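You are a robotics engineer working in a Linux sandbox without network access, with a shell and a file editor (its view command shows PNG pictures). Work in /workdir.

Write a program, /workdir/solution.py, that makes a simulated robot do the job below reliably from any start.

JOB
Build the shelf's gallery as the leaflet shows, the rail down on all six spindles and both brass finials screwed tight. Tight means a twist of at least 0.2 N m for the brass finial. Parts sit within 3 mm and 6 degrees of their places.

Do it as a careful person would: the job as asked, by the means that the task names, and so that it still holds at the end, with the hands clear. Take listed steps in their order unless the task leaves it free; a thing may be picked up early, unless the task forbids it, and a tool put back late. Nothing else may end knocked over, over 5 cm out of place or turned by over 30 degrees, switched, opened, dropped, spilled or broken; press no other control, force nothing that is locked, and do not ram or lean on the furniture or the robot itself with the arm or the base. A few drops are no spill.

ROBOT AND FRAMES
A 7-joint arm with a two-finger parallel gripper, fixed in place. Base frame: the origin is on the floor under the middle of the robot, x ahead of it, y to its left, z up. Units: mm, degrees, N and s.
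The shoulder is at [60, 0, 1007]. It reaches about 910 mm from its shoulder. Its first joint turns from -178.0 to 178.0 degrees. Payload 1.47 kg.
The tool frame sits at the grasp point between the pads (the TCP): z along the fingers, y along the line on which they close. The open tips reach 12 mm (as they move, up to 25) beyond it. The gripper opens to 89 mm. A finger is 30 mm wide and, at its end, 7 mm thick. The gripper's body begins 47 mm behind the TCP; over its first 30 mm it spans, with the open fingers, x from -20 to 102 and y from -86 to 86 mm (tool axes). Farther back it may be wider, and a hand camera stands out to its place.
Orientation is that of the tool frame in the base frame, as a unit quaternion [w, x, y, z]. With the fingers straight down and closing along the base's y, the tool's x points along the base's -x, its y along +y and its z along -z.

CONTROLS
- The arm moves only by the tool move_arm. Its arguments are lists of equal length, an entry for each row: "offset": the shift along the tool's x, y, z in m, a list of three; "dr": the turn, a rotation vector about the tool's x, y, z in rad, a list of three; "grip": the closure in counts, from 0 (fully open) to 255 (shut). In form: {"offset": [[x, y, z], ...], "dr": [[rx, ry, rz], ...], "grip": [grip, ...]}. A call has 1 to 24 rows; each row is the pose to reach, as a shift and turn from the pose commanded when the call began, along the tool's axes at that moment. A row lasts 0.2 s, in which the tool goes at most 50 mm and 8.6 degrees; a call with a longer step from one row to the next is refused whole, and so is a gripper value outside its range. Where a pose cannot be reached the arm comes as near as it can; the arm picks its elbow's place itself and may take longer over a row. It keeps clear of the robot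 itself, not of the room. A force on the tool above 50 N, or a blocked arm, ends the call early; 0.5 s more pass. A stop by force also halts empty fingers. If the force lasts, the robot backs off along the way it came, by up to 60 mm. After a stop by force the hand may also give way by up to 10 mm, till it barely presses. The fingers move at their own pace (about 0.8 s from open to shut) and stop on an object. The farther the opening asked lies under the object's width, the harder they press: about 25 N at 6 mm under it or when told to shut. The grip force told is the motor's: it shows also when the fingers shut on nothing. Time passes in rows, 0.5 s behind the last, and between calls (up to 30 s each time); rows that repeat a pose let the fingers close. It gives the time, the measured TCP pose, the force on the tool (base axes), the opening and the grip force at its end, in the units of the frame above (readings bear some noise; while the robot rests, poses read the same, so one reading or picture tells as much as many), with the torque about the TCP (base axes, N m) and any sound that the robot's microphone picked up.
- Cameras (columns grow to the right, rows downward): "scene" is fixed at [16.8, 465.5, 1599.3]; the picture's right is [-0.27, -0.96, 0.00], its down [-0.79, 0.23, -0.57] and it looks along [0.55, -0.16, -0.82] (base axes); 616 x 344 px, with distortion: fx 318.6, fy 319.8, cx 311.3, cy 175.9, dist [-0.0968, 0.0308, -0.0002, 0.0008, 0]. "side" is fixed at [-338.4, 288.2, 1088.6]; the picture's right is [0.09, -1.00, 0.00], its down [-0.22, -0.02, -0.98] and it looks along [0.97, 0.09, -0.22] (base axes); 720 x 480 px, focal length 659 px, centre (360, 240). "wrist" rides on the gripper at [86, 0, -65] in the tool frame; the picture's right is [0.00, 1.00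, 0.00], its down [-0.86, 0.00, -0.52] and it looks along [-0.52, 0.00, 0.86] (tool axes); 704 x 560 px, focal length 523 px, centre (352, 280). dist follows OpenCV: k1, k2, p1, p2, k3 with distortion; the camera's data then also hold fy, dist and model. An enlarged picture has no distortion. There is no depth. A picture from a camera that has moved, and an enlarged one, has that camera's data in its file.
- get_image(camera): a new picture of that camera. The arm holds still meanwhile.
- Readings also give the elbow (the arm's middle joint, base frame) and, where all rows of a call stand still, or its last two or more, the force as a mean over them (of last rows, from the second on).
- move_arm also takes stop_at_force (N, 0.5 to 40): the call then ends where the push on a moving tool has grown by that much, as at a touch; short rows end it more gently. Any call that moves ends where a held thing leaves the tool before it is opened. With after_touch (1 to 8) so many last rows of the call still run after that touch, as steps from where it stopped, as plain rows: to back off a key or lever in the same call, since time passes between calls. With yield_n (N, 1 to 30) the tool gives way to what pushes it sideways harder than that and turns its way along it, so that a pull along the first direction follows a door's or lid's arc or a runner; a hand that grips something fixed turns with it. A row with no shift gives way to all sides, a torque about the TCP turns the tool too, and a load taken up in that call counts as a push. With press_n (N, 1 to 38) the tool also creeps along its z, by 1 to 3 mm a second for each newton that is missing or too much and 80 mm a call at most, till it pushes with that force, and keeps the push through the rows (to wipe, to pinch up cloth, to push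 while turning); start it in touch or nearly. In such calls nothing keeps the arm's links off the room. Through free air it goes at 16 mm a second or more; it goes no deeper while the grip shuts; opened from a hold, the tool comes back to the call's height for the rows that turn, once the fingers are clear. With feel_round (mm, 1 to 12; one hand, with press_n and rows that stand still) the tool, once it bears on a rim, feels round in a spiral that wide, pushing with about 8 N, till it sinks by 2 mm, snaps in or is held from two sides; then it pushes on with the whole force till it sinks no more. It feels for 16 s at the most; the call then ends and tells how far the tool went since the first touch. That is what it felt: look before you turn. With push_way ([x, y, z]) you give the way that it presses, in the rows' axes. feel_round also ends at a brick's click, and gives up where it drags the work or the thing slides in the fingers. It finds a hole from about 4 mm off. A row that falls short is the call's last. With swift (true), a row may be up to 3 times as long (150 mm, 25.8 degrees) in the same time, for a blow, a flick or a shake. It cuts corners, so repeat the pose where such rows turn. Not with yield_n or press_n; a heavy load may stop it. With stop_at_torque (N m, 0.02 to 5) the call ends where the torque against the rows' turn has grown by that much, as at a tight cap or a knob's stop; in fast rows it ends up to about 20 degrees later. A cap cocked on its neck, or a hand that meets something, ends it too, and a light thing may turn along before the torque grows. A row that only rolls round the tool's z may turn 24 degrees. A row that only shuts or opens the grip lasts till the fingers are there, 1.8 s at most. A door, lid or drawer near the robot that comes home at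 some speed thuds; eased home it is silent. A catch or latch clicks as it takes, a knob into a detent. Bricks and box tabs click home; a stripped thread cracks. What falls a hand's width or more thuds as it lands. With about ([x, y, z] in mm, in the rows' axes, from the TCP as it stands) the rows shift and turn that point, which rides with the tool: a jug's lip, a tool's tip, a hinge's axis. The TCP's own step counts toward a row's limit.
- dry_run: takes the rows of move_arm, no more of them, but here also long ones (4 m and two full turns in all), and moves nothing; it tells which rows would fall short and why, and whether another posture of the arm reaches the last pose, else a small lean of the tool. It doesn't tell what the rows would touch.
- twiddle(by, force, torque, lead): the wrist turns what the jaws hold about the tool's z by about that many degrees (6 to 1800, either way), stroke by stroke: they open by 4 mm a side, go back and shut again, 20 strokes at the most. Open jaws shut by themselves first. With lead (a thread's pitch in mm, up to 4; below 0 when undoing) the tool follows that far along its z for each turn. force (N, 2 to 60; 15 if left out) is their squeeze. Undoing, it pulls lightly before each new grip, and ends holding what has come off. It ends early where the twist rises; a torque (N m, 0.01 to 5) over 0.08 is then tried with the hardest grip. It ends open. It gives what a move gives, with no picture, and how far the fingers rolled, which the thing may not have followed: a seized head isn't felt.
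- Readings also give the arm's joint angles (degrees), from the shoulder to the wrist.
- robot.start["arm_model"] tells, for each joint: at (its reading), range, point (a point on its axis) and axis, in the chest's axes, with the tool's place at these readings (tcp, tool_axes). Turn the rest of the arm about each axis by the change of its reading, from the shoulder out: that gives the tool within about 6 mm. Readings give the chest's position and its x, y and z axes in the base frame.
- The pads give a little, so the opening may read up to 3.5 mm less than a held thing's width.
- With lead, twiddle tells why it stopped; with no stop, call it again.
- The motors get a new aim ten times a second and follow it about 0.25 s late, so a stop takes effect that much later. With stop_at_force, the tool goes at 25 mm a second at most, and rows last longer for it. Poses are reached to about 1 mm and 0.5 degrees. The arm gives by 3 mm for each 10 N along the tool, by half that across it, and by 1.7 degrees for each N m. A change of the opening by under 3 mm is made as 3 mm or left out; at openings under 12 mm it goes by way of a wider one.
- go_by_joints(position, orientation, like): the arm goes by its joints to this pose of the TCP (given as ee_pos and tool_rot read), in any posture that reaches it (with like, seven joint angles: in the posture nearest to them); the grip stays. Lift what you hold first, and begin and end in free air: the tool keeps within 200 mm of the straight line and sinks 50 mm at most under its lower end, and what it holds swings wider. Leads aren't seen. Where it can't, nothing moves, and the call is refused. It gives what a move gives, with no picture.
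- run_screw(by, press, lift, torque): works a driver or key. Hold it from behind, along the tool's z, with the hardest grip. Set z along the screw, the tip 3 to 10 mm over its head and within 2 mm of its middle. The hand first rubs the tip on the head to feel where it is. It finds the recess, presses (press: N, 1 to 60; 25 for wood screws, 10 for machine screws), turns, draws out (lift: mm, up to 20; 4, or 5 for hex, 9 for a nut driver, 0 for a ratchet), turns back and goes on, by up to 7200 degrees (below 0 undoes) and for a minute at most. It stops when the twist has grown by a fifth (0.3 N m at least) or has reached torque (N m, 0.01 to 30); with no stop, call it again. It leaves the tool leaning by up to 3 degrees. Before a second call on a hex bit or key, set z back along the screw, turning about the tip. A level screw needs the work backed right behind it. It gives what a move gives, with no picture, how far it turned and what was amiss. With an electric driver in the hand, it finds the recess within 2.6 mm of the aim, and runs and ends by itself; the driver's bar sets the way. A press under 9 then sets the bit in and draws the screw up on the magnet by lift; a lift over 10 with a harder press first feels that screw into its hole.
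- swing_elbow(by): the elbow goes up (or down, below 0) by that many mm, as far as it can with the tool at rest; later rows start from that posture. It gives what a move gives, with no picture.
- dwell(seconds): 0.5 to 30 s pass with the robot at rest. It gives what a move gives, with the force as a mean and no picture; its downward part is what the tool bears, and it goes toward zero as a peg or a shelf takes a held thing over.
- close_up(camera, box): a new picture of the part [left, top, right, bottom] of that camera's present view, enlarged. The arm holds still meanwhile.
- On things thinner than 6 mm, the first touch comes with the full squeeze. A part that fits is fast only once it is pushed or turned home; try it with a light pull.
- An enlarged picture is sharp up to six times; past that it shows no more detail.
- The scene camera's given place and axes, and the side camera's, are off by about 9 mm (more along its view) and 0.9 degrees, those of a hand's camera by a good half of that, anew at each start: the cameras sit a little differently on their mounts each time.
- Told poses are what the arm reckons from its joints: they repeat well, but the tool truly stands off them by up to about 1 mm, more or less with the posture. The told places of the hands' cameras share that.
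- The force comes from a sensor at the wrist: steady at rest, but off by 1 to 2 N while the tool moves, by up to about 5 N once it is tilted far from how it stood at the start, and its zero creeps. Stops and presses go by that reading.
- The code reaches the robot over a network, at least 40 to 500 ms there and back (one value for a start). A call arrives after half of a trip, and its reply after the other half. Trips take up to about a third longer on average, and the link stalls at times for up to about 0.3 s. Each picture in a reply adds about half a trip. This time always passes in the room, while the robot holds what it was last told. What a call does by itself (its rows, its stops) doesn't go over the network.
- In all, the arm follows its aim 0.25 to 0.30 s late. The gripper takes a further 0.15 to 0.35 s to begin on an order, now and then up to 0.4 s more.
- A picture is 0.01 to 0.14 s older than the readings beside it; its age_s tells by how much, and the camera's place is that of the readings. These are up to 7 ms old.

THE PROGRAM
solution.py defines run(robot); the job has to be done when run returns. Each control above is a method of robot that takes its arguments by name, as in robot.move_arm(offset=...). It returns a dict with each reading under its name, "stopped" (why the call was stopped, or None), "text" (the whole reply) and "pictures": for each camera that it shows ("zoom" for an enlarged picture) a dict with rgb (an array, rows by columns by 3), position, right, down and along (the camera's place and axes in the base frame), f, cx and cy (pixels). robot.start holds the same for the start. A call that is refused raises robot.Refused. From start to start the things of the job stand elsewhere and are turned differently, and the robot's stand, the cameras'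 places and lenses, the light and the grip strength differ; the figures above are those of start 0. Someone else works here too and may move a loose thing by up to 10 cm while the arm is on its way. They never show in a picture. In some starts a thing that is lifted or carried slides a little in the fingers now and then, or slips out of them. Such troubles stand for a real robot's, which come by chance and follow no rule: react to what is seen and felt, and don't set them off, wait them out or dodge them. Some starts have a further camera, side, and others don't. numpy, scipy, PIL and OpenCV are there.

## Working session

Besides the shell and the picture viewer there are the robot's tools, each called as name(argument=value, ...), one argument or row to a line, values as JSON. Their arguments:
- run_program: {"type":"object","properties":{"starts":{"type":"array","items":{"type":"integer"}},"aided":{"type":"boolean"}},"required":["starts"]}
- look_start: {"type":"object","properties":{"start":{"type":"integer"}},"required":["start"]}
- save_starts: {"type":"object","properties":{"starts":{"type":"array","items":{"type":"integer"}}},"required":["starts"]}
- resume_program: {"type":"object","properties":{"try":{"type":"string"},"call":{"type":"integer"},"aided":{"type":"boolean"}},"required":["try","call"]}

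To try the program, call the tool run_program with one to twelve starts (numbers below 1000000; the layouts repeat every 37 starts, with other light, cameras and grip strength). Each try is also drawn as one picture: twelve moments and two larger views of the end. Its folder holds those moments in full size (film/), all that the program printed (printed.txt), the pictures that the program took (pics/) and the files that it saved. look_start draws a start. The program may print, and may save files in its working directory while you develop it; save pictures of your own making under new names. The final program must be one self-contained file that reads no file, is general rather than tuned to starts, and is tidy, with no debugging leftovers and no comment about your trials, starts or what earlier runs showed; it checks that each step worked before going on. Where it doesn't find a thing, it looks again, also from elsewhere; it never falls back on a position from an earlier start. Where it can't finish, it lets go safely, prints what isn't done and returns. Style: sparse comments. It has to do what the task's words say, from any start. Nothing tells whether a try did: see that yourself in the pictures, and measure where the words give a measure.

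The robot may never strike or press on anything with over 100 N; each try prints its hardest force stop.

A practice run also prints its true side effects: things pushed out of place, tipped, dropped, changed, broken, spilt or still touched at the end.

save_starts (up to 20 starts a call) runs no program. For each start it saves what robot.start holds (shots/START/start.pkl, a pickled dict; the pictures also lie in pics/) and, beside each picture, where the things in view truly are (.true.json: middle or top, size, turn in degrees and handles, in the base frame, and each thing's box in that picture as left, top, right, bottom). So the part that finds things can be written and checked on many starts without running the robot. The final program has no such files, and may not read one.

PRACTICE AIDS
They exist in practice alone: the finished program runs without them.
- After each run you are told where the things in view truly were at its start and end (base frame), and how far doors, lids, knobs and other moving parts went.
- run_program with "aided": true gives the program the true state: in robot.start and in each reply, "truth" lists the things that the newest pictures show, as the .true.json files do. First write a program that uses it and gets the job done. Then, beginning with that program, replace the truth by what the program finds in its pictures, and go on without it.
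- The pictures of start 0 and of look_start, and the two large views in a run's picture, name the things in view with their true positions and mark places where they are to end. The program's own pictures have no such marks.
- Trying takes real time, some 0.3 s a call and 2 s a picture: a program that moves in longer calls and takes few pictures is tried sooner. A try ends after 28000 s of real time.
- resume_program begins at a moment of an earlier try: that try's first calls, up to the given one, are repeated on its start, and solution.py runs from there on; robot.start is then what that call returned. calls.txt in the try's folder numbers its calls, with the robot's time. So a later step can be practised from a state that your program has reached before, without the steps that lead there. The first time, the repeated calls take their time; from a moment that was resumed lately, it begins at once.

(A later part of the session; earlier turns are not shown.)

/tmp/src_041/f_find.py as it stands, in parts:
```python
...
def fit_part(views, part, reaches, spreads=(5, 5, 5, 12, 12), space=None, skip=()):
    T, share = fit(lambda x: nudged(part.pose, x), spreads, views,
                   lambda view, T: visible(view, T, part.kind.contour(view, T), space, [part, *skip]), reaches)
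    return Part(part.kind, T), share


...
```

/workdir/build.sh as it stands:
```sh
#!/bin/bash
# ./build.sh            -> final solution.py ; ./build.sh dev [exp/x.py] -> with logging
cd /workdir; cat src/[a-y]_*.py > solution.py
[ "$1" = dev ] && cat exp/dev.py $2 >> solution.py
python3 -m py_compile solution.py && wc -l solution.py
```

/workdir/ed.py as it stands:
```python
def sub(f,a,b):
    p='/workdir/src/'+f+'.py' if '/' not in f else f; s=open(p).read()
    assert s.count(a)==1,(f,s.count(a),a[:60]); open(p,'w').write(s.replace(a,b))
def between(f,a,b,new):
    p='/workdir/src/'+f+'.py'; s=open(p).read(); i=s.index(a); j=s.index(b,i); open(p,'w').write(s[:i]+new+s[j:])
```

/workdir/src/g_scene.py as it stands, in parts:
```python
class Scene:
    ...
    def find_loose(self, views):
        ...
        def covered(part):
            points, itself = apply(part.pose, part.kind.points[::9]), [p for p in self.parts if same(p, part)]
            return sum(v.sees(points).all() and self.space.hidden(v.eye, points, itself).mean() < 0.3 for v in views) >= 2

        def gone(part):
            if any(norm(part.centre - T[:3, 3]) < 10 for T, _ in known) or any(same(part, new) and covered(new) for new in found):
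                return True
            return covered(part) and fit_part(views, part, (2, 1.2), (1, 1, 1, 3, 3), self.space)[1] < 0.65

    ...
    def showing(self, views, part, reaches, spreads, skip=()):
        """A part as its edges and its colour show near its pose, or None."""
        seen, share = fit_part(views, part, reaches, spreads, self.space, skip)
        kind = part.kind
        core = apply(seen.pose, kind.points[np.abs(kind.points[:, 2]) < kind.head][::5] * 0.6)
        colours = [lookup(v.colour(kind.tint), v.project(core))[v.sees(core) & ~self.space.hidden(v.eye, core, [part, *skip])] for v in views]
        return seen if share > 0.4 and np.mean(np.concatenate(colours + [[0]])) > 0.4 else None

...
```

```bash
cd /workdir && PYTHONPATH=. python3 - <<'E'
from ed import *
sub('g_scene',"covered(part) and fit_part(views, part, (2, 1.2), (1, 1, 1, 3, 3), self.space)[1] < 0.65","covered(part) and self.showing(views, part, (2, 1.2), (1, 1, 1, 3, 3)) is None")
E
grep -n "self.showing" src/g_scene.py; ./build.sh dev; python3 -c "import solution"; cat src/i_job.py
```

```text
168:            return covered(part) and self.showing(views, part, (2, 1.2), (1, 1, 1, 3, 3)) is None
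211:        part = self.showing(views, Part(kind, place), (4, 2, 1, 0.6), (1.5, 1.5, 4, 4, 4), skip)
2238 solution.py


class Hand:
    """Takes, carries and sets down things; a kind of None stands for the rail."""

    def __init__(self, planner):
        self.planner, self.scene, self.arm, self.space = planner, planner.scene, planner.arm, planner.space
        self.kind = self.hold = None
        self.width = Arm.FULL

    def carrying(self, kind, hold):
        self.kind, self.hold = kind, hold
        self.arm.load = None if hold is None else apply(hold, kind.points if kind else box_edges(RAIL, 15))

    def hover(self, grasp):
        self.arm.open_to(grasp.opening)
        self.arm.travel(shifted(grasp.tool, HOVER * way_up(grasp.tool)))
        return self.arm.look()

    def reach_down(self, tool):
        arm, up = self.arm, way_up(tool)
        arm.go(shifted(tool, ((arm.aim[:3, 3] - tool[:3, 3]) @ up) * up))
        if arm.touch(tool):
            if (arm.aim[:3, 3] - tool[:3, 3]) @ up > 2.5:
                raise Trouble('the fingers met something')
            arm.go(shifted(arm.aim, up))

    def close_on(self, tool, grasp, kind):
        """Comes down to a thing, shuts the fingers, checks that it is between them and lifts it."""
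        arm = self.arm
        self.width = grasp.width
        self.planner.failed.append(tool)
        self.reach_down(tool)
        arm.open_to(0)
        if not min(grasp.width, 24) - 6 < arm.opening < grasp.width + 2:
            arm.open_to(max(grasp.opening, arm.opening + 7))
            raise Trouble('the fingers did not close on it')
        self.planner.failed.pop()
        self.carrying(kind, inv(arm.pose) @ tool @ grasp.hold)
        start = arm.aim
        arm.follow([shifted(start, d * UP) for d in (3, 6, 9, 13, 19, 26) + (() if kind else (38, HOVER))])
        self.check_hold()

    def take(self, part, grasp):
        view = self.hover(grasp)
        shift = np.zeros(3)
        if view.sees(apply(part.pose, part.kind.points)).mean() > 0.5:
            seen, share = fit_part([view], part, (2.5, 1.2, 0.6), (1, 1, 1, 2, 2), self.space)
            shift = seen.centre - part.centre
            if share < 0.4 or norm(shift) > 3.5:
                raise Trouble('the %s has moved' % part.kind.name)
        self.close_on(shifted(grasp.tool, shift), grasp, part.kind)
        self.scene.parts.remove(part)
        self.scene.furnish()

    def take_rail(self, grasp):
        scene = self.scene
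        seen, share = fit(lambda x: nudged(scene.rail, x), (0.01, 1, 0.3, 0.3, 0.1, 0.3), [self.hover(grasp)],
                          lambda view, T: visible(view, T, rail_contour(view, T), self.space, ['rail']), (2.5, 1.2, 0.6))
        if share < 0.4 or gap(seen, scene.rail)[0] > 3.5:
            raise Trouble('the rail has moved')
        self.close_on(seen @ inv(scene.rail) @ grasp.tool, grasp, None)
        scene.rail = None
        scene.furnish()

    def holds(self):
        return self.hold is not None and self.arm.opening > min(self.width, 24) - 8

    def check_hold(self):
        if not self.holds():
            raise Trouble('it slipped out of the fingers')

    def let_go(self, rise=HOVER):
        arm = self.arm
        arm.open_to(max(self.width, arm.opening - 7) + 7)
        self.carrying(None, None)
        arm.line(shifted(arm.aim, rise * way_up(arm.aim)), 15)

    def measure_hold(self, view):
        """Finds how the thing sits in the fingers; returns whether it has slid."""
        self.check_hold()
        hold, share = fit_held(view, self.kind, self.hold) if self.kind else fit_held_rail(view, self.hold)
        if share < 0.4:
            raise Trouble('it does not show in the fingers')
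        slide, twist = gap(self.hold, hold)
        self.carrying(self.kind, hold)
        return slide > 4 or twist > 6

    def carry(self, targets, rise):
        """Brings what is held over the best of the targets, and returns that one."""
        _, target = self.planner.setting(self.hold, targets, self.width, (), rise, self.kind is not None)
        if target is None:
            raise Trouble('no way to set it down')
        hover = shifted(target @ inv(self.hold), rise * UP)
        if self.kind is None and self.space.load_clearance(apply(hover, self.arm.load)) < 14:
            hover = shifted(hover, max(0, self.scene.shelf[2, 3] + ROD.head + 15 - target[2, 3] - rise) * UP)
        self.planner.failed.append(hover)
        self.arm.travel(hover)
        self.check_hold()
        self.planner.failed.pop()
        return target

    def line_up(self, place, rise):
        """Holds the thing over its place on the shelf, and returns the tool's pose that puts it there."""
        arm, scene = self.arm, self.scene
        for _ in range(4):
            targets = [(0, place)] if self.kind else self.planner.either_end([(0, place)], arm.aim @ self.hold)
            target = self.carry(targets, rise)
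            view, before = arm.look(), scene.shelf
            astray = self.measure_hold(view)
            if not scene.track_shelf([view]):
                hover = arm.aim
                if not scene.track_shelf(scene.close_views(place[None, :3, 3], 260, list(self.space.solids))):
                    raise Trouble('the shelf is not where it was')
                arm.travel(hover)
            place, target = (scene.shelf @ inv(before) @ T for T in (place, target))
            if not astray:
                return target @ inv(self.hold)
        raise Trouble('it keeps sliding in the fingers')

    def height_over(self, tool):
        return self.arm.pose[2, 3] - tool[2, 3]

    def move_to_height(self, tool, height, force, gently=9):
        """Goes straight up or down to that height over a pose; returns whether it met something."""
        met = self.arm.touch(shifted(self.arm.aim, (tool[2, 3] + height - self.arm.aim[2, 3]) * UP), force, gently)
        self.check_hold()
        return met

    def land(self, targets, measure=True):
        """Lowers what is held onto the best of the targets, till it touches."""
        arm = self.arm
        target = self.carry(targets, 30)
        if measure and self.measure_hold(arm.look()):
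            target = self.carry(targets, 30)
        tool = target @ inv(self.hold)
        arm.go(shifted(tool, 28 * UP))
        self.move_to_height(tool, -8, 2.5, 13)
        return self.height_over(tool)

    def set_down(self, targets, measure=True):
        self.land(targets, measure)
        part = Part(self.kind, self.arm.pose @ self.hold)
        self.let_go()
        self.scene.parts.append(part)
        self.scene.furnish()
        return part

    def lay_rail(self, targets):
        """Sets the rail down; if it leans, the upper fingertip tips it over from just under its ridge."""
        arm = self.arm
        self.land(targets)
        if angle(arm.aim[:3, 2], -UP) > 20:
            ridge = apply(arm.aim @ self.hold, RAIL[:4] * [0, 1, 1])[:, 2].max()
            arm.open_to(arm.opening + 3.2)
            self.carrying(None, None)
            tip = apply(arm.aim, box([0], (-arm.opening / 2, arm.opening / 2), [tip_reach(arm.opening)]))[:, 2].max()
            back = way_up(arm.aim)
            arm.line(shifted(arm.aim, max(0, ridge - 2.8 - tip) / back[2] * back), 3)
            arm.line(shifted(arm.aim, 11 * unit(flat(back))), 1.5, stop_at_force=6)
        self.let_go()

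    def put_away(self):
        """Sets down whatever is held, just as it is held, and takes the hand clear."""
        arm = self.arm
        if self.holds():
            arm.line(shifted(arm.aim, max(1, self.space.table + 110 - arm.lowest(arm.aim)) * UP), 5, stop_at_force=4)
            if 'force' not in arm.stopped:
                T = arm.aim @ self.hold
                foot = (arm.load @ arm.aim[2, :3]).min() + arm.aim[2, 3] - T[2, 3]
                try:
                    spots = [(cost, pose(T[:3, :3], P - foot * UP)) for cost, P in self.planner.spots(T[:3, 3])]
                    self.land(spots if self.kind else self.planner.beds(T), False)
                except Trouble:
                    if self.holds():
                        arm.line(shifted(arm.aim, (self.space.table - 5 - arm.lowest(arm.aim)) * UP), 3, stop_at_force=2.5)
        if arm.counts == arm.counts_for(0):
            arm.open_to(max(self.width, arm.opening) + 7)
        self.carrying(None, None)
        if arm.lowest(arm.aim) < self.space.table + 130:
            arm.line(shifted(arm.aim, HOVER * way_up(arm.aim)), 5, stop_at_force=8)


class Job:
    """The steps of the leaflet, each checked, and tried again after a fresh look if it fails."""
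    TIGHT, PATIENCE = 0.3, 20

    def __init__(self, robot):
        self.space = Space(740)
        self.arm = Arm(robot, self.space)
        self.scene = Scene(self.arm)
        self.planner = Planner(self.scene)
        self.hand = Hand(self.planner)
        self.rail_ready = False
        self.tight, self.tried = set(), []

    def choose(self, kinds):
        """The loose part to do next; last come those that gave trouble, and those at the table's edge, which may be marks on the floor."""
        parts = [part for part in self.scene.parts if part.kind in kinds]
        if not parts:
            raise Trouble('a %s is missing' % kinds[0].name)
        part = min(parts, key=lambda p: (sum(norm(p.centre - P) < 20 for P in self.tried), p.kind is POST,
                                         norm(p.centre - self.arm.pose[:3, 3]) - 20 * min(within(self.scene.top, p.centre), 50)))
        self.tried.append(part.centre)
        return part

    def nearest(self, slots, part):
        return min(slots, key=lambda k: norm(self.scene.slot(k)[:3, 3] - part.centre))

    def restage(self, part, step):
        """Sets a part down where it is easier to take: on its foot if that can be done, or else lying."""
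        kind, spots = part.kind, self.planner.spots(part.centre, [part])
        cost, grasp, targets = math.inf, None, []
        if not kind.pegged:
            targets = [(cost + abs(tilt) / 2, resting(kind, tilt, P)) for cost, P in spots for tilt in (0, 10, -10)]
            cost, grasp = self.planner.grasp(part, targets, SLIGHT_PITCHES)
        if cost > 125 + 40 * step:
            lying = [(cost, resting(kind, tilt, P)) for cost, P in spots[:2] for tilt in (76, -76, 104, -104)]
            _, other = self.planner.grasp(part, lying, PITCHES, skews=(0, 30, -30, 50, -50, 90))
            if other:
                grasp, targets = other, lying
        if grasp is None:
            raise Trouble('no way to take the %s' % kind.name)
        self.hand.take(part, grasp)
        return self.hand.set_down(targets, grasp.width == 2 * kind.radius)

    def fetch(self, part, place, rise, pitches, pads=PADS):
        """Takes a part in a grasp that can bring it to its place."""
        for step in range(5):
            part = self.scene.inspect(part)
            _, grasp = self.planner.grasp(part, [(0, place)], pitches, rise, pads=pads)
            if grasp:
                return self.hand.take(part, grasp)
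            part = self.restage(part, step)
        raise Trouble('the %s cannot be taken the right way' % part.kind.name)

    def seat_next(self):
        """Puts a spindle in its hole or a post on its rod."""
        arm, scene, hand = self.arm, self.scene, self.hand
        free = [k for k in range(len(ROW)) if k not in scene.seated]
        part = self.choose([ROW[k] for k in free])
        k = self.nearest([k for k in free if ROW[k] is part.kind], part)
        entry = ROD.head if part.kind is POST else PEGS[-1][0] - part.kind.head
        self.fetch(part, scene.place_of(k), entry + 25, SLIGHT_PITCHES)
        for attempt in range(4):
            tool = hand.line_up(scene.place_of(k), entry + 22)
            arm.go(shifted(tool, (entry + 20) * UP))
            if hand.move_to_height(tool, entry - 5, 3) or attempt:
                arm.press(**({'feel_round': 4} if attempt else {}))
            if hand.height_over(tool) < entry - 4:
                hand.move_to_height(tool, -6, 5)
            if hand.height_over(tool) < 2:
                break
            hand.move_to_height(tool, entry + 22, 15, 2)
        else:
            raise Trouble('the %s does not go in' % part.kind.name)
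        hand.let_go(75)
        scene.seated.add(k)
        scene.furnish()
        points = apply(scene.place_of(k), part.kind.points[::15])
        if not scene.is_seated([arm.look()], k) and not scene.is_seated(scene.close_views(points, 220, [('seated', k)]), k):
            raise Trouble('the %s does not stand in its place' % part.kind.name)

    def handle_rail(self):
        """Gets the rail to lie ready and, once the row stands, puts it on."""
        scene, planner = self.scene, self.planner
        if len(scene.seated) == len(ROW):
            scene.check_gallery()
            if len(scene.seated) < len(ROW) or scene.railed:
                return scene.survey()
        scene.inspect_rail()
        _, grasp = planner.rail_grasp(planner.either_end([(0, scene.rail_place())], scene.rail))
        self.rail_ready = grasp is not None
        if grasp is None:
            beds = planner.beds(scene.rail)
            _, grasp = planner.rail_grasp(beds, rough=True)
            if grasp is None:
                self.rail_ready = True
                raise Trouble('no way to take the rail')
            self.hand.take_rail(grasp)
            self.hand.lay_rail(beds)
            scene.survey()
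        elif len(scene.seated) == len(ROW):
            self.hand.take_rail(grasp)
            self.mount_rail()

    def mount_rail(self):
        """Lowers the rail over the rods, which it hides; each miss tells which end is off and narrows the search."""
        arm, scene, hand = self.arm, self.scene, self.hand
        entry = ROD.head - RAIL_LEVEL
        place, search = hand.line_up(scene.rail_place(), entry + 15) @ hand.hold, RodSearch()
        for _ in range(14):
            tool = slid(place, search.guess()) @ inv(hand.hold)
            arm.go(shifted(tool, (entry + 12) * UP))
            torque = arm.torque
            blocked = hand.move_to_height(tool, entry - 5, 4)
            tipping = (arm.torque - torque) @ place[:3, 1]
            search.learn(inv(place) @ arm.pose @ hand.hold, [blocked or tipping > 0.12, blocked or tipping < -0.12])
            if not blocked and abs(tipping) <= 0.12:
                hand.move_to_height(tool, -3, 8, 14)
            if hand.height_over(tool) < 2:
                break
            hand.move_to_height(tool, entry + 15, 15, 2)
            if hand.measure_hold(arm.look()):
                place = hand.line_up(scene.rail_place(), entry + 15) @ hand.hold
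        else:
            raise Trouble('the rail does not go down')
        hand.let_go()
        scene.railed = True
        scene.furnish()
        scene.check_gallery()
        if not scene.railed:
            raise Trouble('the rail is not down')

    def cap_next(self):
        """Sets a finial on a rod so that its thread catches, and screws it down."""
        arm, scene, hand = self.arm, self.scene, self.hand
        part = self.choose([FINIAL])
        k = self.nearest({0, 7} - scene.capped, part)
        entry = ROD.head - RAIL_LEVEL - np.ptp(RAIL[:, 2])
        self.fetch(part, scene.finial_place(k), HOVER, [0], PADS[:2])
        for attempt in range(5):
            tool = hand.line_up(scene.finial_place(k), entry + 22)
            arm.go(shifted(tool, (entry + 20) * UP))
            hand.move_to_height(tool, 2, 3, 12)
            arm.press(**({'feel_round': 3} if attempt % 2 else {}))
            if hand.move_to_height(tool, entry + 22, 2.5, 30) and hand.height_over(tool) < entry:
                break
        else:
            raise Trouble('the finial does not catch its thread')
        hand.carrying(None, None)
        scene.capped.add(k)
        scene.furnish()
        self.screw(k)

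    def resume_screwing(self, k):
        scene, hand, width = self.scene, self.hand, 2 * FINIAL.radius
        views = scene.check_gallery()
        if k in scene.capped:
            hold, place = holding(FINIAL, 0), shifted(scene.finial_place(k), scene.finial_height(views, k) * UP)
            _, target = self.planner.setting(hold, [(0, place)], width + 7, [('finial', k)])
            if target is None:
                raise Trouble('no way to reach the finial')
            hand.hover(Grasp(target @ inv(hold), width + 14, hold, width))
            hand.width = width
            hand.reach_down(target @ inv(hold))
            self.screw(k)

    def screw(self, k):
        arm, scene = self.arm, self.scene
        for _ in range(6):
            arm.twiddle(1080, force=15, torque=self.TIGHT, lead=1)
            if arm.stopped:
                break
        slipped = re.search(r'at about ([\d.]+) N m', arm.stopped)
        twist = float(slipped[1]) if slipped else self.TIGHT * ('torque asked' in arm.stopped)
        self.hand.let_go()
        views = scene.close_views(apply(scene.finial_place(k), FINIAL.points[::15]), 200, [('finial', k), ('rod', k)])
        scene.track_shelf(views)
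        height = scene.finial_height(views, k)
        if twist < 0.23 or height is None or height > 1.5:
            raise Trouble('the finial is not tight')
        self.tight.add(k)

    def undone(self):
        scene = self.scene
        return ([ROW[k].name + ' %d is not in its place' % (k + 1) for k in range(len(ROW)) if k not in scene.seated]
                + ['the rail is not down'] * (not scene.railed)
                + ['finial %d is not tight' % (i + 1) for i, k in enumerate((0, 7)) if k not in self.tight & scene.capped])

    def step(self):
        scene = self.scene
        if not scene.railed and (not self.rail_ready or len(scene.seated) == len(ROW)):
            self.handle_rail()
        elif not scene.railed:
            self.seat_next()
        elif scene.capped - self.tight:
            self.resume_screwing(min(scene.capped - self.tight))
        else:
            self.cap_next()

    def run(self):
        scene, troubles, stale = self.scene, 0, False
        for _ in range(80):
            try:
                if stale:
                    self.hand.put_away()
                if scene.top is None:
                    scene.begin()
                elif stale:
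                    scene.survey()
                if (stale or not scene.seated) and scene.lacks():
                    scene.survey(wide=True)
                stale = False
                self.tight &= scene.capped
                if not self.undone():
                    break
                self.step()
            except (Trouble, self.arm.robot.Refused) as trouble:
                print('looking again:', trouble)
                troubles, stale = troubles + 1, True
                if troubles > self.PATIENCE:
                    break
        try:
            self.hand.put_away()
            self.arm.rise(250)
        except (Trouble, self.arm.robot.Refused) as trouble:
            print('could not draw back:', trouble)
        print('not done: ' + '; '.join(self.undone()) if self.undone() else 'the gallery is built')


def run(robot):
    Job(robot).run()
```

run_program(
  starts=[59,70,62,29,72,74,75,76,77,78,79,80],
  aided=true,
)

```text
start 59: the program ran to its end; ended at 951 s after 362 calls; force stops 0; side effects: none; picture: runs/046_start59/film.png
truly, at the start (base frame, mm): pine shelf board middle [454.0, 382.0, 791.0], turned -46.0 degrees; white gallery spindle middle [91.0, 523.0, 787.0], turned -44.0 degrees; green gallery spindle middle [141.0, 474.0, 787.0], turned -44.0 degrees; white gallery spindle middle [133.0, 566.0, 787.0], turned -44.0 degrees; gallery post middle [202.0, 629.0, 777.0], turned -165.0 degrees; white gallery spindle middle [556.0, 92.0, 787.0], turned -46.0 degrees; green gallery spindle middle [604.0, 42.0, 787.0], turned -46.0 degrees; white gallery spindle middle [599.0, 134.0, 787.0], turned -46.0 degrees; gallery post middle [704.0, 233.0, 768.0], turned 22.0 degrees; gallery rail middle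 [325.0, 283.0, 763.0], turned -44.0 degrees; brass finial middle [188.0, 530.0, 761.0], turned 136.0 degrees; brass finial middle [773.0, 174.0, 752.0], turned 22.0 degrees; rail board middle [362.0, 257.0, 748.0], turned -35.0 degrees; baluster board middle [619.0, 105.0, 749.0], turned -46.0 degrees; shelf leaflet middle [638.0, 556.0, 873.0], turned -31.0 degrees
truly, at the end (base frame, mm): pine shelf board middle [455.0, 384.0, 791.0], turned -46.0 degrees; white gallery spindle middle [412.0, 379.0, 790.0], turned -91.0 degrees; green gallery spindle middle [376.0, 416.0, 790.0], turned -46.0 degrees; white gallery spindle middle [340.0, 454.0, 790.0], turned -60.0 degrees; gallery post middle [304.0, 490.0, 790.0], turned 170.0 degrees; white gallery spindle middle [520.0, 266.0, 790.0], turned -47.0 degrees; green gallery spindle middle [484.0, 303.0, 790.0], turned -17.0 degrees; white gallery spindle middle [448.0, 341.0, 790.0], turned -17.0 degrees; gallery post middle [556.0, 229.0, 790.0], turned 37.0 degrees; gallery rail middle [430.0, 360.0, 825.0], turned -46.0 degrees; brass finial middle [304.0, 491.0, 847.0], turned 150.0 degrees; brass finial middle [556.0, 228.0, 847.0], turned -95.0 degrees; spindle board middle [154.0, 538.0, 749.0], turned -44.0 degrees; rail board middle [362.0, 257.0, 748.0], turned -35.0 degrees; shelf leaflet middle [638.0, 556.0, 873.0], turned -31.0 degrees
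the gallery is built

start 70: the program ran to its end; ended at 1268 s after 612 calls; force stops 0; side effects: gallery finial1 on the floor; picture: runs/046_start70/film.png
truly, at the start (base frame, mm): pine shelf board middle [535.0, 313.0, 791.0], turned -59.0 degrees; white gallery spindle middle [199.0, 485.0, 787.0], turned -46.0 degrees; green gallery spindle middle [248.0, 435.0, 787.0], turned -46.0 degrees; white gallery spindle middle [242.0, 527.0, 787.0], turned -46.0 degrees; gallery post middle [403.0, 553.0, 768.0], turned 39.0 degrees; white gallery spindle middle [632.0, -6.0, 787.0], turned -49.0 degrees; green gallery spindle middle [679.0, -58.0, 787.0], turned -49.0 degrees; white gallery spindle middle [677.0, 34.0, 787.0], turned -49.0 degrees; gallery post middle [770.0, 130.0, 768.0], turned -27.0 degrees; gallery rail middle [389.0, 174.0, 763.0], turned -43.0 degrees; brass finial middle [134.0, 464.0, 754.0], turned -136.0 degrees; brass finial middle [631.0, -65.0, 761.0], turned -73.0 degrees; rail board middle [389.0, 174.0, 748.0], turned -43.0 degrees; shelf leaflet middle [678.0, 525.0, 873.0], turned -51.0 degrees; baluster board middle [697.0, 4.0, 749.0], turned -49.0 degrees; spindle board middle [263.0, 499.0, 749.0], turned -46.0 degrees
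truly, at the end (base frame, mm): pine shelf board middle [534.0, 312.0, 791.0], turned -58.0 degrees; white gallery spindle middle [491.0, 315.0, 790.0], turned -89.0 degrees; green gallery spindle middle [464.0, 360.0, 790.0], turned -59.0 degrees; white gallery spindle middle [437.0, 404.0, 790.0], turned -60.0 degrees; gallery post middle [410.0, 449.0, 790.0], turned 24.0 degrees; white gallery spindle middle [572.0, 182.0, 790.0], turned -45.0 degrees; green gallery spindle middle [546.0, 227.0, 790.0], turned -15.0 degrees; white gallery spindle middle [518.0, 271.0, 790.0], turned -14.0 degrees; gallery post middle [599.0, 138.0, 790.0], turned -26.0 degrees; gallery rail middle [505.0, 294.0, 825.0], turned -58.0 degrees; brass finial middle [409.0, 448.0, 847.0], turned 124.0 degrees; brass finial middle [431.0, 36.0, 12.0], turned 142.0 degrees; spindle board middle [263.0, 498.0, 749.0], turned -46.0 degrees; rail board middle [389.0, 175.0, 748.0], turned -43.0 degrees
looking again: a finial is missing
looking again: a finial is missing
looking again: a finial is missing
looking again: a finial is missing
looking again: a finial is missing
looking again: a finial is missing
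looking again: a finial is missing
not done: finial 2 is not tight

start 62: the program ran to its end; ended at 1388 s after 514 calls; force stops 0; side effects: none; picture: runs/046_start62/film.png
truly, at the start (base frame, mm): pine shelf board middle [405.0, 341.0, 791.0], turned -45.0 degrees; white gallery spindle middle [92.0, 523.0, 787.0], turned -45.0 degrees; green gallery spindle middle [141.0, 474.0, 787.0], turned -45.0 degrees; white gallery spindle middle [134.0, 566.0, 787.0], turned -45.0 degrees; gallery post middle [237.0, 642.0, 751.0], turned -48.0 degrees; white gallery spindle middle [506.0, 10.0, 787.0], turned -53.0 degrees; green gallery spindle middle [547.0, -46.0, 787.0], turned -53.0 degrees; white gallery spindle middle [554.0, 46.0, 787.0], turned -53.0 degrees; gallery post middle [661.0, 216.0, 768.0], turned -39.0 degrees; gallery rail middle [281.0, 220.0, 763.0], turned -37.0 degrees; brass finial middle [13.0, 538.0, 752.0], turned 147.0 degrees; brass finial middle [629.0, 78.0, 761.0], turned -169.0 degrees; rail board middle [281.0, 220.0, 748.0], turned -37.0 degrees; baluster board middle [571.0, 15.0, 749.0], turned -53.0 degrees
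truly, at the end (base frame, mm): pine shelf board middle [405.0, 340.0, 791.0], turned -45.0 degrees; white gallery spindle middle [362.0, 334.0, 790.0], turned -90.0 degrees; green gallery spindle middle [325.0, 371.0, 790.0], turned -60.0 degrees; white gallery spindle middle [289.0, 407.0, 790.0], turned -45.0 degrees; gallery post middle [252.0, 445.0, 790.0], turned -97.0 degrees; white gallery spindle middle [472.0, 224.0, 790.0], turned -38.0 degrees; green gallery spindle middle [435.0, 260.0, 790.0], turned -20.0 degrees; white gallery spindle middle [399.0, 297.0, 790.0], turned -7.0 degrees; gallery post middle [509.0, 187.0, 790.0], turned -37.0 degrees; gallery rail middle [380.0, 316.0, 825.0], turned -45.0 degrees; brass finial middle [252.0, 445.0, 847.0], turned -35.0 degrees; brass finial middle [508.0, 186.0, 847.0], turned -147.0 degrees; spindle board middle [155.0, 537.0, 749.0], turned -45.0 degrees; shelf leaflet middle [487.0, 582.0, 873.0], turned -37.0 degrees; rail board middle [281.0, 220.0, 748.0], turned -37.0 degrees
looking again: it slipped out of the fingers
looking again: the arm was stopped: the held thing left the tool; the commanded pose is now the measured one
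the gallery is built

start 29: the program ran to its end; ended at 1514 s after 587 calls; force stops 0; side effects: none; picture: runs/046_start29/film.png
truly, at the start (base frame, mm): pine shelf board middle [468.0, 321.0, 791.0], turned -43.0 degrees; white gallery spindle middle [225.0, 558.0, 787.0], turned -43.0 degrees; green gallery spindle middle [276.0, 510.0, 787.0], turned -43.0 degrees; white gallery spindle middle [266.0, 602.0, 787.0], turned -43.0 degrees; gallery post middle [228.0, 512.0, 777.0], turned 52.0 degrees; white gallery spindle middle [615.0, 71.0, 787.0], turned -45.0 degrees; green gallery spindle middle [665.0, 21.0, 787.0], turned -45.0 degrees; white gallery spindle middle [658.0, 113.0, 787.0], turned -45.0 degrees; gallery post middle [749.0, 193.0, 768.0], turned -134.0 degrees; gallery rail middle [378.0, 134.0, 746.0], turned -47.0 degrees; brass finial middle [222.0, 643.0, 752.0], turned 163.0 degrees; brass finial middle [638.0, -53.0, 752.0], turned -104.0 degrees; baluster board middle [679.0, 85.0, 749.0], turned -45.0 degrees; rail board middle [359.0, 234.0, 748.0], turned -47.0 degrees
truly, at the end (base frame, mm): pine shelf board middle [467.0, 323.0, 791.0], turned -44.0 degrees; white gallery spindle middle [349.0, 388.0, 790.0], turned -42.0 degrees; green gallery spindle middle [387.0, 352.0, 790.0], turned -58.0 degrees; white gallery spindle middle [424.0, 316.0, 790.0], turned -71.0 degrees; gallery post middle [311.0, 424.0, 790.0], turned 38.0 degrees; white gallery spindle middle [461.0, 280.0, 790.0], turned -14.0 degrees; green gallery spindle middle [499.0, 244.0, 790.0], turned -14.0 degrees; white gallery spindle middle [536.0, 208.0, 790.0], turned -43.0 degrees; gallery post middle [574.0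, 172.0, 790.0], turned -112.0 degrees; gallery rail middle [443.0, 298.0, 825.0], turned -44.0 degrees; brass finial middle [311.0, 424.0, 847.0], turned -33.0 degrees; brass finial middle [574.0, 172.0, 847.0], turned -151.0 degrees; spindle board middle [288.0, 574.0, 749.0], turned -43.0 degrees; rail board middle [359.0, 234.0, 748.0], turned -47.0 degrees; shelf leaflet middle [698.0, 490.0, 873.0], turned -52.0 degrees
looking again: it slipped out of the fingers
the gallery is built

start 72: the program ran to its end; ended at 1044 s after 364 calls; force stops 0; side effects: none; picture: runs/046_start72/film.png
truly, at the start (base frame, mm): pine shelf board middle [480.0, 348.0, 791.0], turned -45.0 degrees; white gallery spindle middle [91.0, 483.0, 787.0], turned -46.0 degrees; green gallery spindle middle [140.0, 433.0, 787.0], turned -46.0 degrees; white gallery spindle middle [135.0, 525.0, 787.0], turned -46.0 degrees; gallery post middle [250.0, 425.0, 768.0], turned 86.0 degrees; white gallery spindle middle [635.0, 40.0, 787.0], turned -37.0 degrees; green gallery spindle middle [691.0, -2.0, 787.0], turned -37.0 degrees; white gallery spindle middle [671.0, 88.0, 787.0], turned -37.0 degrees; gallery post middle [806.0, 98.0, 777.0], turned 15.0 degrees; gallery rail middle [398.0, 203.0, 763.0], turned -38.0 degrees; brass finial middle [175.0, 469.0, 761.0], turned -141.0 degrees; brass finial middle [711.0, 149.0, 761.0], turned 110.0 degrees; rail board middle [398.0, 203.0, 748.0], turned -38.0 degrees; baluster board middle [696.0, 63.0, 749.0], turned -37.0 degrees
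truly, at the end (base frame, mm): pine shelf board middle [480.0, 343.0, 791.0], turned -45.0 degrees; white gallery spindle middle [437.0, 337.0, 790.0], turned -91.0 degrees; green gallery spindle middle [400.0, 373.0, 790.0], turned -76.0 degrees; white gallery spindle middle [363.0, 410.0, 790.0], turned -46.0 degrees; gallery post middle [327.0, 447.0, 790.0], turned 83.0 degrees; white gallery spindle middle [547.0, 226.0, 790.0], turned -24.0 degrees; green gallery spindle middle [510.0, 263.0, 790.0], turned -8.0 degrees; white gallery spindle middle [474.0, 300.0, 790.0], turned -21.0 degrees; gallery post middle [583.0, 189.0, 790.0], turned 68.0 degrees; gallery rail middle [455.0, 318.0, 825.0], turned -45.0 degrees; brass finial middle [326.0, 447.0, 847.0], turned -39.0 degrees; brass finial middle [583.0, 189.0, 847.0], turned -33.0 degrees; rail board middle [398.0, 203.0, 748.0], turned -38.0 degrees; baluster board middle [696.0, 62.0, 749.0], turned -37.0 degrees; shelf leaflet middle [721.0, 541.0, 873.0], turned -46.0 degrees
the gallery is built

start 74: the program ran to its end; ended at 1118 s after 450 calls; force stops 0; side effects: none; picture: runs/046_start74/film.png
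truly, at the start (base frame, mm): pine shelf board middle [580.0, 386.0, 791.0], turned -45.0 degrees; white gallery spindle middle [268.0, 559.0, 787.0], turned -45.0 degrees; green gallery spindle middle [318.0, 509.0, 787.0], turned -45.0 degrees; white gallery spindle middle [311.0, 601.0, 787.0], turned -45.0 degrees; gallery post middle [310.0, 421.0, 768.0], turned 59.0 degrees; white gallery spindle middle [706.0, 105.0, 787.0], turned -55.0 degrees; green gallery spindle middle [746.0, 48.0, 787.0], turned -55.0 degrees; white gallery spindle middle [755.0, 139.0, 787.0], turned -55.0 degrees; gallery post middle [872.0, 215.0, 768.0], turned -155.0 degrees; gallery rail middle [506.0, 295.0, 746.0], turned -43.0 degrees; brass finial middle [374.0, 607.0, 761.0], turned -121.0 degrees; brass finial middle [792.0, 47.0, 761.0], turned 118.0 degrees; spindle board middle [332.0, 573.0, 749.0], turned -45.0 degrees; rail board middle [496.0, 235.0, 748.0], turned -45.0 degrees
truly, at the end (base frame, mm): pine shelf board middle [578.0, 385.0, 791.0], turned -45.0 degrees; white gallery spindle middle [535.0, 378.0, 790.0], turned -75.0 degrees; green gallery spindle middle [498.0, 415.0, 790.0], turned -59.0 degrees; white gallery spindle middle [460.0, 451.0, 790.0], turned -30.0 degrees; gallery post middle [424.0, 488.0, 790.0], turned 59.0 degrees; white gallery spindle middle [646.0, 268.0, 790.0], turned -55.0 degrees; green gallery spindle middle [609.0, 305.0, 790.0], turned -24.0 degrees; white gallery spindle middle [572.0, 341.0, 790.0], turned -40.0 degrees; gallery post middle [683.0, 231.0, 790.0], turned -94.0 degrees; gallery rail middle [553.0, 360.0, 825.0], turned -45.0 degrees; brass finial middle [424.0, 488.0, 847.0], turned -175.0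 degrees; brass finial middle [683.0, 232.0, 847.0], turned -135.0 degrees; spindle board middle [332.0, 573.0, 749.0], turned -45.0 degrees; rail board middle [499.0, 237.0, 748.0], turned -43.0 degrees; shelf leaflet middle [717.0, 560.0, 873.0], turned -45.0 degrees
the gallery is built

start 75: the program ran to its end; ended at 1016 s after 401 calls; force stops 0; side effects: none; picture: runs/046_start75/film.png
truly, at the start (base frame, mm): pine shelf board middle [519.0, 396.0, 791.0], turned -49.0 degrees; white gallery spindle middle [237.0, 610.0, 787.0], turned -21.0 degrees; green gallery spindle middle [302.0, 585.0, 787.0], turned -21.0 degrees; white gallery spindle middle [258.0, 666.0, 787.0], turned -21.0 degrees; gallery post middle [332.0, 621.0, 777.0], turned -155.0 degrees; white gallery spindle middle [708.0, 82.0, 787.0], turned -35.0 degrees; green gallery spindle middle [766.0, 42.0, 787.0], turned -35.0 degrees; white gallery spindle middle [742.0, 131.0, 787.0], turned -35.0 degrees; gallery post middle [879.0, 146.0, 777.0], turned 20.0 degrees; gallery rail middle [394.0, 263.0, 763.0], turned -62.0 degrees; brass finial middle [107.0, 610.0, 752.0], turned 173.0 degrees; brass finial middle [785.0, 113.0, 761.0], turned 83.0 degrees; rail board middle [395.0, 245.0, 748.0], turned -48.0 degrees; spindle board middle [289.0, 649.0, 749.0], turned -21.0 degrees
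truly, at the end (base frame, mm): pine shelf board middle [518.0, 396.0, 791.0], turned -50.0 degrees; white gallery spindle middle [407.0, 472.0, 790.0], turned -27.0 degrees; green gallery spindle middle [441.0, 433.0, 790.0], turned -58.0 degrees; white gallery spindle middle [474.0, 393.0, 790.0], turned -59.0 degrees; gallery post middle [373.0, 511.0, 790.0], turned -145.0 degrees; white gallery spindle middle [575.0, 274.0, 790.0], turned -26.0 degrees; green gallery spindle middle [541.0, 314.0, 790.0], turned -12.0 degrees; white gallery spindle middle [508.0, 353.0, 790.0], turned -7.0 degrees; gallery post middle [609.0, 235.0, 790.0], turned 30.0 degrees; gallery rail middle [492.0, 373.0, 825.0], turned -50.0 degrees; brass finial middle [374.0, 512.0, 847.0], turned -26.0 degrees; brass finial middle [609.0, 234.0, 847.0], turned -62.0 degrees; rail board middle [395.0, 245.0, 748.0], turned -48.0 degrees; shelf leaflet middle [705.0, 563.0, 873.0], turned -35.0 degrees; baluster board middle [768.0, 108.0, 749.0], turned -35.0 degrees
the gallery is built

start 76: the program ran to its end; ended at 2387 s after 996 calls; force stops 0; side effects: none; picture: runs/046_start76/film.png
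truly, at the start (base frame, mm): pine shelf board middle [404.0, 399.0, 791.0], turned -44.0 degrees; white gallery spindle middle [14.0, 576.0, 787.0], turned -50.0 degrees; green gallery spindle middle [59.0, 522.0, 787.0], turned -50.0 degrees; white gallery spindle middle [60.0, 614.0, 787.0], turned -50.0 degrees; gallery post middle [244.0, 662.0, 768.0], turned -75.0 degrees; white gallery spindle middle [574.0, 154.0, 787.0], turned -77.0 degrees; green gallery spindle middle [589.0, 86.0, 787.0], turned -77.0 degrees; white gallery spindle middle [632.0, 168.0, 787.0], turned -77.0 degrees; gallery post middle [727.0, 168.0, 777.0], turned 115.0 degrees; gallery rail middle [286.0, 346.0, 763.0], turned 137.0 degrees; brass finial middle [163.0, 693.0, 752.0], turned 62.0 degrees; brass finial middle [412.0, 87.0, 752.0], turned 35.0 degrees; rail board middle [299.0, 316.0, 748.0], turned -46.0 degrees; shelf leaflet middle [564.0, 597.0, 873.0], turned -43.0 degrees; baluster board middle [635.0, 132.0, 749.0], turned -77.0 degrees
truly, at the end (base frame, mm): pine shelf board middle [402.0, 398.0, 791.0], turned -44.0 degrees; white gallery spindle middle [359.0, 392.0, 790.0], turned -93.0 degrees; green gallery spindle middle [322.0, 428.0, 790.0], turned -77.0 degrees; white gallery spindle middle [285.0, 465.0, 790.0], turned -62.0 degrees; gallery post middle [248.0, 500.0, 790.0], turned -99.0 degrees; white gallery spindle middle [471.0, 283.0, 790.0], turned -77.0 degrees; green gallery spindle middle [433.0, 319.0, 790.0], turned -48.0 degrees; white gallery spindle middle [396.0, 355.0, 790.0], turned -48.0 degrees; gallery post middle [508.0, 246.0, 790.0], turned 133.0 degrees; gallery rail middle [378.0, 373.0, 825.0], turned 136.0 degrees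; brass finial middle [248.0, 501.0, 847.0], turned -174.0 degrees; brass finial middle [508.0, 246.0, 847.0], turned 156.0 degrees; baluster board middle [635.0, 132.0, 749.0], turned -77.0 degrees; rail board middle [299.0, 316.0, 748.0], turned -46.0 degrees; shelf leaflet middle [564.0, 597.0, 873.0], turned -43.0 degrees
looking again: the rail does not go down
looking again: the rail does not go down
looking again: the rail does not go down
looking again: the rail does not go down
looking again: the rail does not go down
the gallery is built

start 77: the program ran to its end; ended at 1070 s after 396 calls; force stops 0; side effects: none; picture: runs/046_start77/film.png
truly, at the start (base frame, mm): pine shelf board middle [451.0, 250.0, 791.0], turned -44.0 degrees; white gallery spindle middle [162.0, 453.0, 787.0], turned -45.0 degrees; green gallery spindle middle [212.0, 403.0, 787.0], turned -45.0 degrees; white gallery spindle middle [205.0, 495.0, 787.0], turned -45.0 degrees; gallery post middle [188.0, 565.0, 768.0], turned 41.0 degrees; white gallery spindle middle [619.0, -39.0, 787.0], turned -37.0 degrees; green gallery spindle middle [674.0, -81.0, 787.0], turned -37.0 degrees; white gallery spindle middle [655.0, 9.0, 787.0], turned -37.0 degrees; gallery post middle [770.0, 106.0, 768.0], turned 129.0 degrees; gallery rail middle [361.0, 136.0, 763.0], turned -49.0 degrees; brass finial middle [266.0, 598.0, 752.0], turned 59.0 degrees; brass finial middle [730.0, 149.0, 752.0], turned 99.0 degrees; rail board middle [361.0, 136.0, 748.0], turned -49.0 degrees; baluster board middle [680.0, -16.0, 749.0], turned -37.0 degrees
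truly, at the end (base frame, mm): pine shelf board middle [449.0, 250.0, 791.0], turned -44.0 degrees; white gallery spindle middle [331.0, 314.0, 790.0], turned -44.0 degrees; green gallery spindle middle [368.0, 278.0, 790.0], turned -74.0 degrees; white gallery spindle middle [406.0, 242.0, 790.0], turned -89.0 degrees; gallery post middle [293.0, 350.0, 790.0], turned 29.0 degrees; white gallery spindle middle [519.0, 135.0, 790.0], turned -22.0 degrees; green gallery spindle middle [482.0, 171.0, 790.0], turned -5.0 degrees; white gallery spindle middle [444.0, 207.0, 790.0], turned -7.0 degrees; gallery post middle [557.0, 99.0, 790.0], turned -171.0 degrees; gallery rail middle [425.0, 224.0, 825.0], turned -44.0 degrees; brass finial middle [294.0, 350.0, 847.0], turned 150.0 degrees; brass finial middle [557.0, 99.0, 847.0], turned -147.0 degrees; baluster board middle [680.0, -16.0, 749.0], turned -37.0 degrees; rail board middle [361.0, 136.0, 748.0], turned -49.0 degrees
looking again: the fingers did not close on it
the gallery is built

start 78: the program ran to its end; ended at 1184 s after 409 calls; force stops 0; side effects: none; picture: runs/046_start78/film.png
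truly, at the start (base frame, mm): pine shelf board middle [549.0, 353.0, 791.0], turned -43.0 degrees; white gallery spindle middle [187.0, 532.0, 787.0], turned -51.0 degrees; green gallery spindle middle [232.0, 478.0, 787.0], turned -51.0 degrees; white gallery spindle middle [234.0, 570.0, 787.0], turned -51.0 degrees; gallery post middle [276.0, 397.0, 768.0], turned 49.0 degrees; white gallery spindle middle [691.0, -26.0, 787.0], turned -12.0 degrees; green gallery spindle middle [760.0, -40.0, 787.0], turned -12.0 degrees; white gallery spindle middle [704.0, 33.0, 787.0], turned -12.0 degrees; gallery post middle [792.0, 2.0, 777.0], turned -111.0 degrees; gallery rail middle [485.0, 257.0, 751.0], turned 132.0 degrees; brass finial middle [355.0, 660.0, 752.0], turned 22.0 degrees; brass finial middle [706.0, 127.0, 761.0], turned -120.0 degrees; baluster board middle [737.0, 21.0, 749.0], turned -12.0 degrees; rail board middle [438.0, 226.0, 748.0], turned -45.0 degrees
truly, at the end (base frame, mm): pine shelf board middle [548.0, 350.0, 791.0], turned -44.0 degrees; white gallery spindle middle [506.0, 342.0, 790.0], turned -95.0 degrees; green gallery spindle middle [468.0, 378.0, 790.0], turned -81.0 degrees; white gallery spindle middle [430.0, 414.0, 790.0], turned -59.0 degrees; gallery post middle [393.0, 451.0, 790.0], turned 35.0 degrees; white gallery spindle middle [543.0, 307.0, 790.0], turned 19.0 degrees; green gallery spindle middle [580.0, 271.0, 790.0], turned 16.0 degrees; white gallery spindle middle [618.0, 235.0, 790.0], turned 4.0 degrees; gallery post middle [656.0, 199.0, 790.0], turned -81.0 degrees; gallery rail middle [524.0, 326.0, 825.0], turned 136.0 degrees; brass finial middle [393.0, 451.0, 847.0], turned 164.0 degrees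; brass finial middle [656.0, 199.0, 847.0], turned -36.0 degrees; spindle board middle [252.0, 540.0, 749.0], turned -51.0 degrees; rail board middle [438.0, 226.0, 748.0], turned -45.0 degrees
the gallery is built

start 79: the program ran to its end; ended at 1074 s after 400 calls; force stops 0; side effects: none; picture: runs/046_start79/film.png
truly, at the start (base frame, mm): pine shelf board middle [470.0, 345.0, 791.0], turned -46.0 degrees; white gallery spindle middle [95.0, 512.0, 787.0], turned -54.0 degrees; green gallery spindle middle [136.0, 456.0, 787.0], turned -54.0 degrees; white gallery spindle middle [143.0, 548.0, 787.0], turned -54.0 degrees; gallery post middle [227.0, 583.0, 777.0], turned -143.0 degrees; white gallery spindle middle [603.0, 82.0, 787.0], turned -50.0 degrees; green gallery spindle middle [648.0, 28.0, 787.0], turned -50.0 degrees; white gallery spindle middle [648.0, 121.0, 787.0], turned -50.0 degrees; gallery post middle [839.0, 113.0, 768.0], turned 97.0 degrees; gallery rail middle [325.0, 254.0, 761.0], turned -62.0 degrees; brass finial middle [177.0, 653.0, 754.0], turned 137.0 degrees; brass finial middle [734.0, 127.0, 761.0], turned -118.0 degrees; baluster board middle [667.0, 91.0, 749.0], turned -50.0 degrees
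truly, at the end (base frame, mm): pine shelf board middle [467.0, 340.0, 791.0], turned -46.0 degrees; white gallery spindle middle [424.0, 334.0, 790.0], turned -100.0 degrees; green gallery spindle middle [388.0, 372.0, 790.0], turned -87.0 degrees; white gallery spindle middle [352.0, 410.0, 790.0], turned -57.0 degrees; gallery post middle [316.0, 448.0, 790.0], turned -143.0 degrees; white gallery spindle middle [532.0, 222.0, 790.0], turned -51.0 degrees; green gallery spindle middle [496.0, 259.0, 790.0], turned -17.0 degrees; white gallery spindle middle [460.0, 297.0, 790.0], turned -22.0 degrees; gallery post middle [568.0, 184.0, 790.0], turned 156.0 degrees; gallery rail middle [442.0, 316.0, 825.0], turned -46.0 degrees; brass finial middle [317.0, 448.0, 847.0], turned 27.0 degrees; brass finial middle [568.0, 184.0, 847.0], turned -132.0 degrees; spindle board middle [160.0, 516.0, 749.0], turned -54.0 degrees; rail board middle [372.0, 227.0, 748.0], turned -42.0 degrees; shelf leaflet middle [686.0, 442.0, 873.0], turned -40.0 degrees
the gallery is built

start 80: the program ran to its end; ended at 1120 s after 377 calls; force stops 0; side effects: none; picture: runs/046_start80/film.png
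truly, at the start (base frame, mm): pine shelf board middle [438.0, 384.0, 791.0], turned -40.0 degrees; white gallery spindle middle [95.0, 580.0, 787.0], turned -57.0 degrees; green gallery spindle middle [132.0, 521.0, 787.0], turned -57.0 degrees; white gallery spindle middle [145.0, 612.0, 787.0], turned -57.0 degrees; gallery post middle [182.0, 531.0, 777.0], turned -64.0 degrees; white gallery spindle middle [573.0, 120.0, 787.0], turned -42.0 degrees; green gallery spindle middle [625.0, 74.0, 787.0], turned -42.0 degrees; white gallery spindle middle [613.0, 165.0, 787.0], turned -42.0 degrees; gallery post middle [653.0, 106.0, 777.0], turned 121.0 degrees; gallery rail middle [394.0, 137.0, 760.0], turned -55.0 degrees; brass finial middle [141.0, 738.0, 752.0], turned -71.0 degrees; brass finial middle [775.0, 157.0, 752.0], turned 109.0 degrees; baluster board middle [636.0, 138.0, 749.0], turned -42.0 degrees; rail board middle [314.0, 275.0, 748.0], turned -50.0 degrees
truly, at the end (base frame, mm): pine shelf board middle [437.0, 380.0, 791.0], turned -40.0 degrees; white gallery spindle middle [395.0, 371.0, 790.0], turned -97.0 degrees; green gallery spindle middle [355.0, 404.0, 790.0], turned -83.0 degrees; white gallery spindle middle [315.0, 437.0, 790.0], turned -53.0 degrees; gallery post middle [275.0, 472.0, 790.0], turned -74.0 degrees; white gallery spindle middle [514.0, 269.0, 790.0], turned -37.0 degrees; green gallery spindle middle [474.0, 303.0, 790.0], turned -8.0 degrees; white gallery spindle middle [434.0, 336.0, 790.0], turned -22.0 degrees; gallery post middle [553.0, 236.0, 790.0], turned 126.0 degrees; gallery rail middle [414.0, 354.0, 825.0], turned -40.0 degrees; brass finial middle [275.0, 471.0, 847.0], turned -167.0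 degrees; brass finial middle [553.0, 236.0, 847.0], turned -117.0 degrees; rail board middle [314.0, 275.0, 748.0], turned -50.0 degrees; spindle board middle [160.0, 580.0, 749.0], turned -57.0 degrees; shelf leaflet middle [680.0, 534.0, 873.0], turned -58.0 degrees
the gallery is built
```

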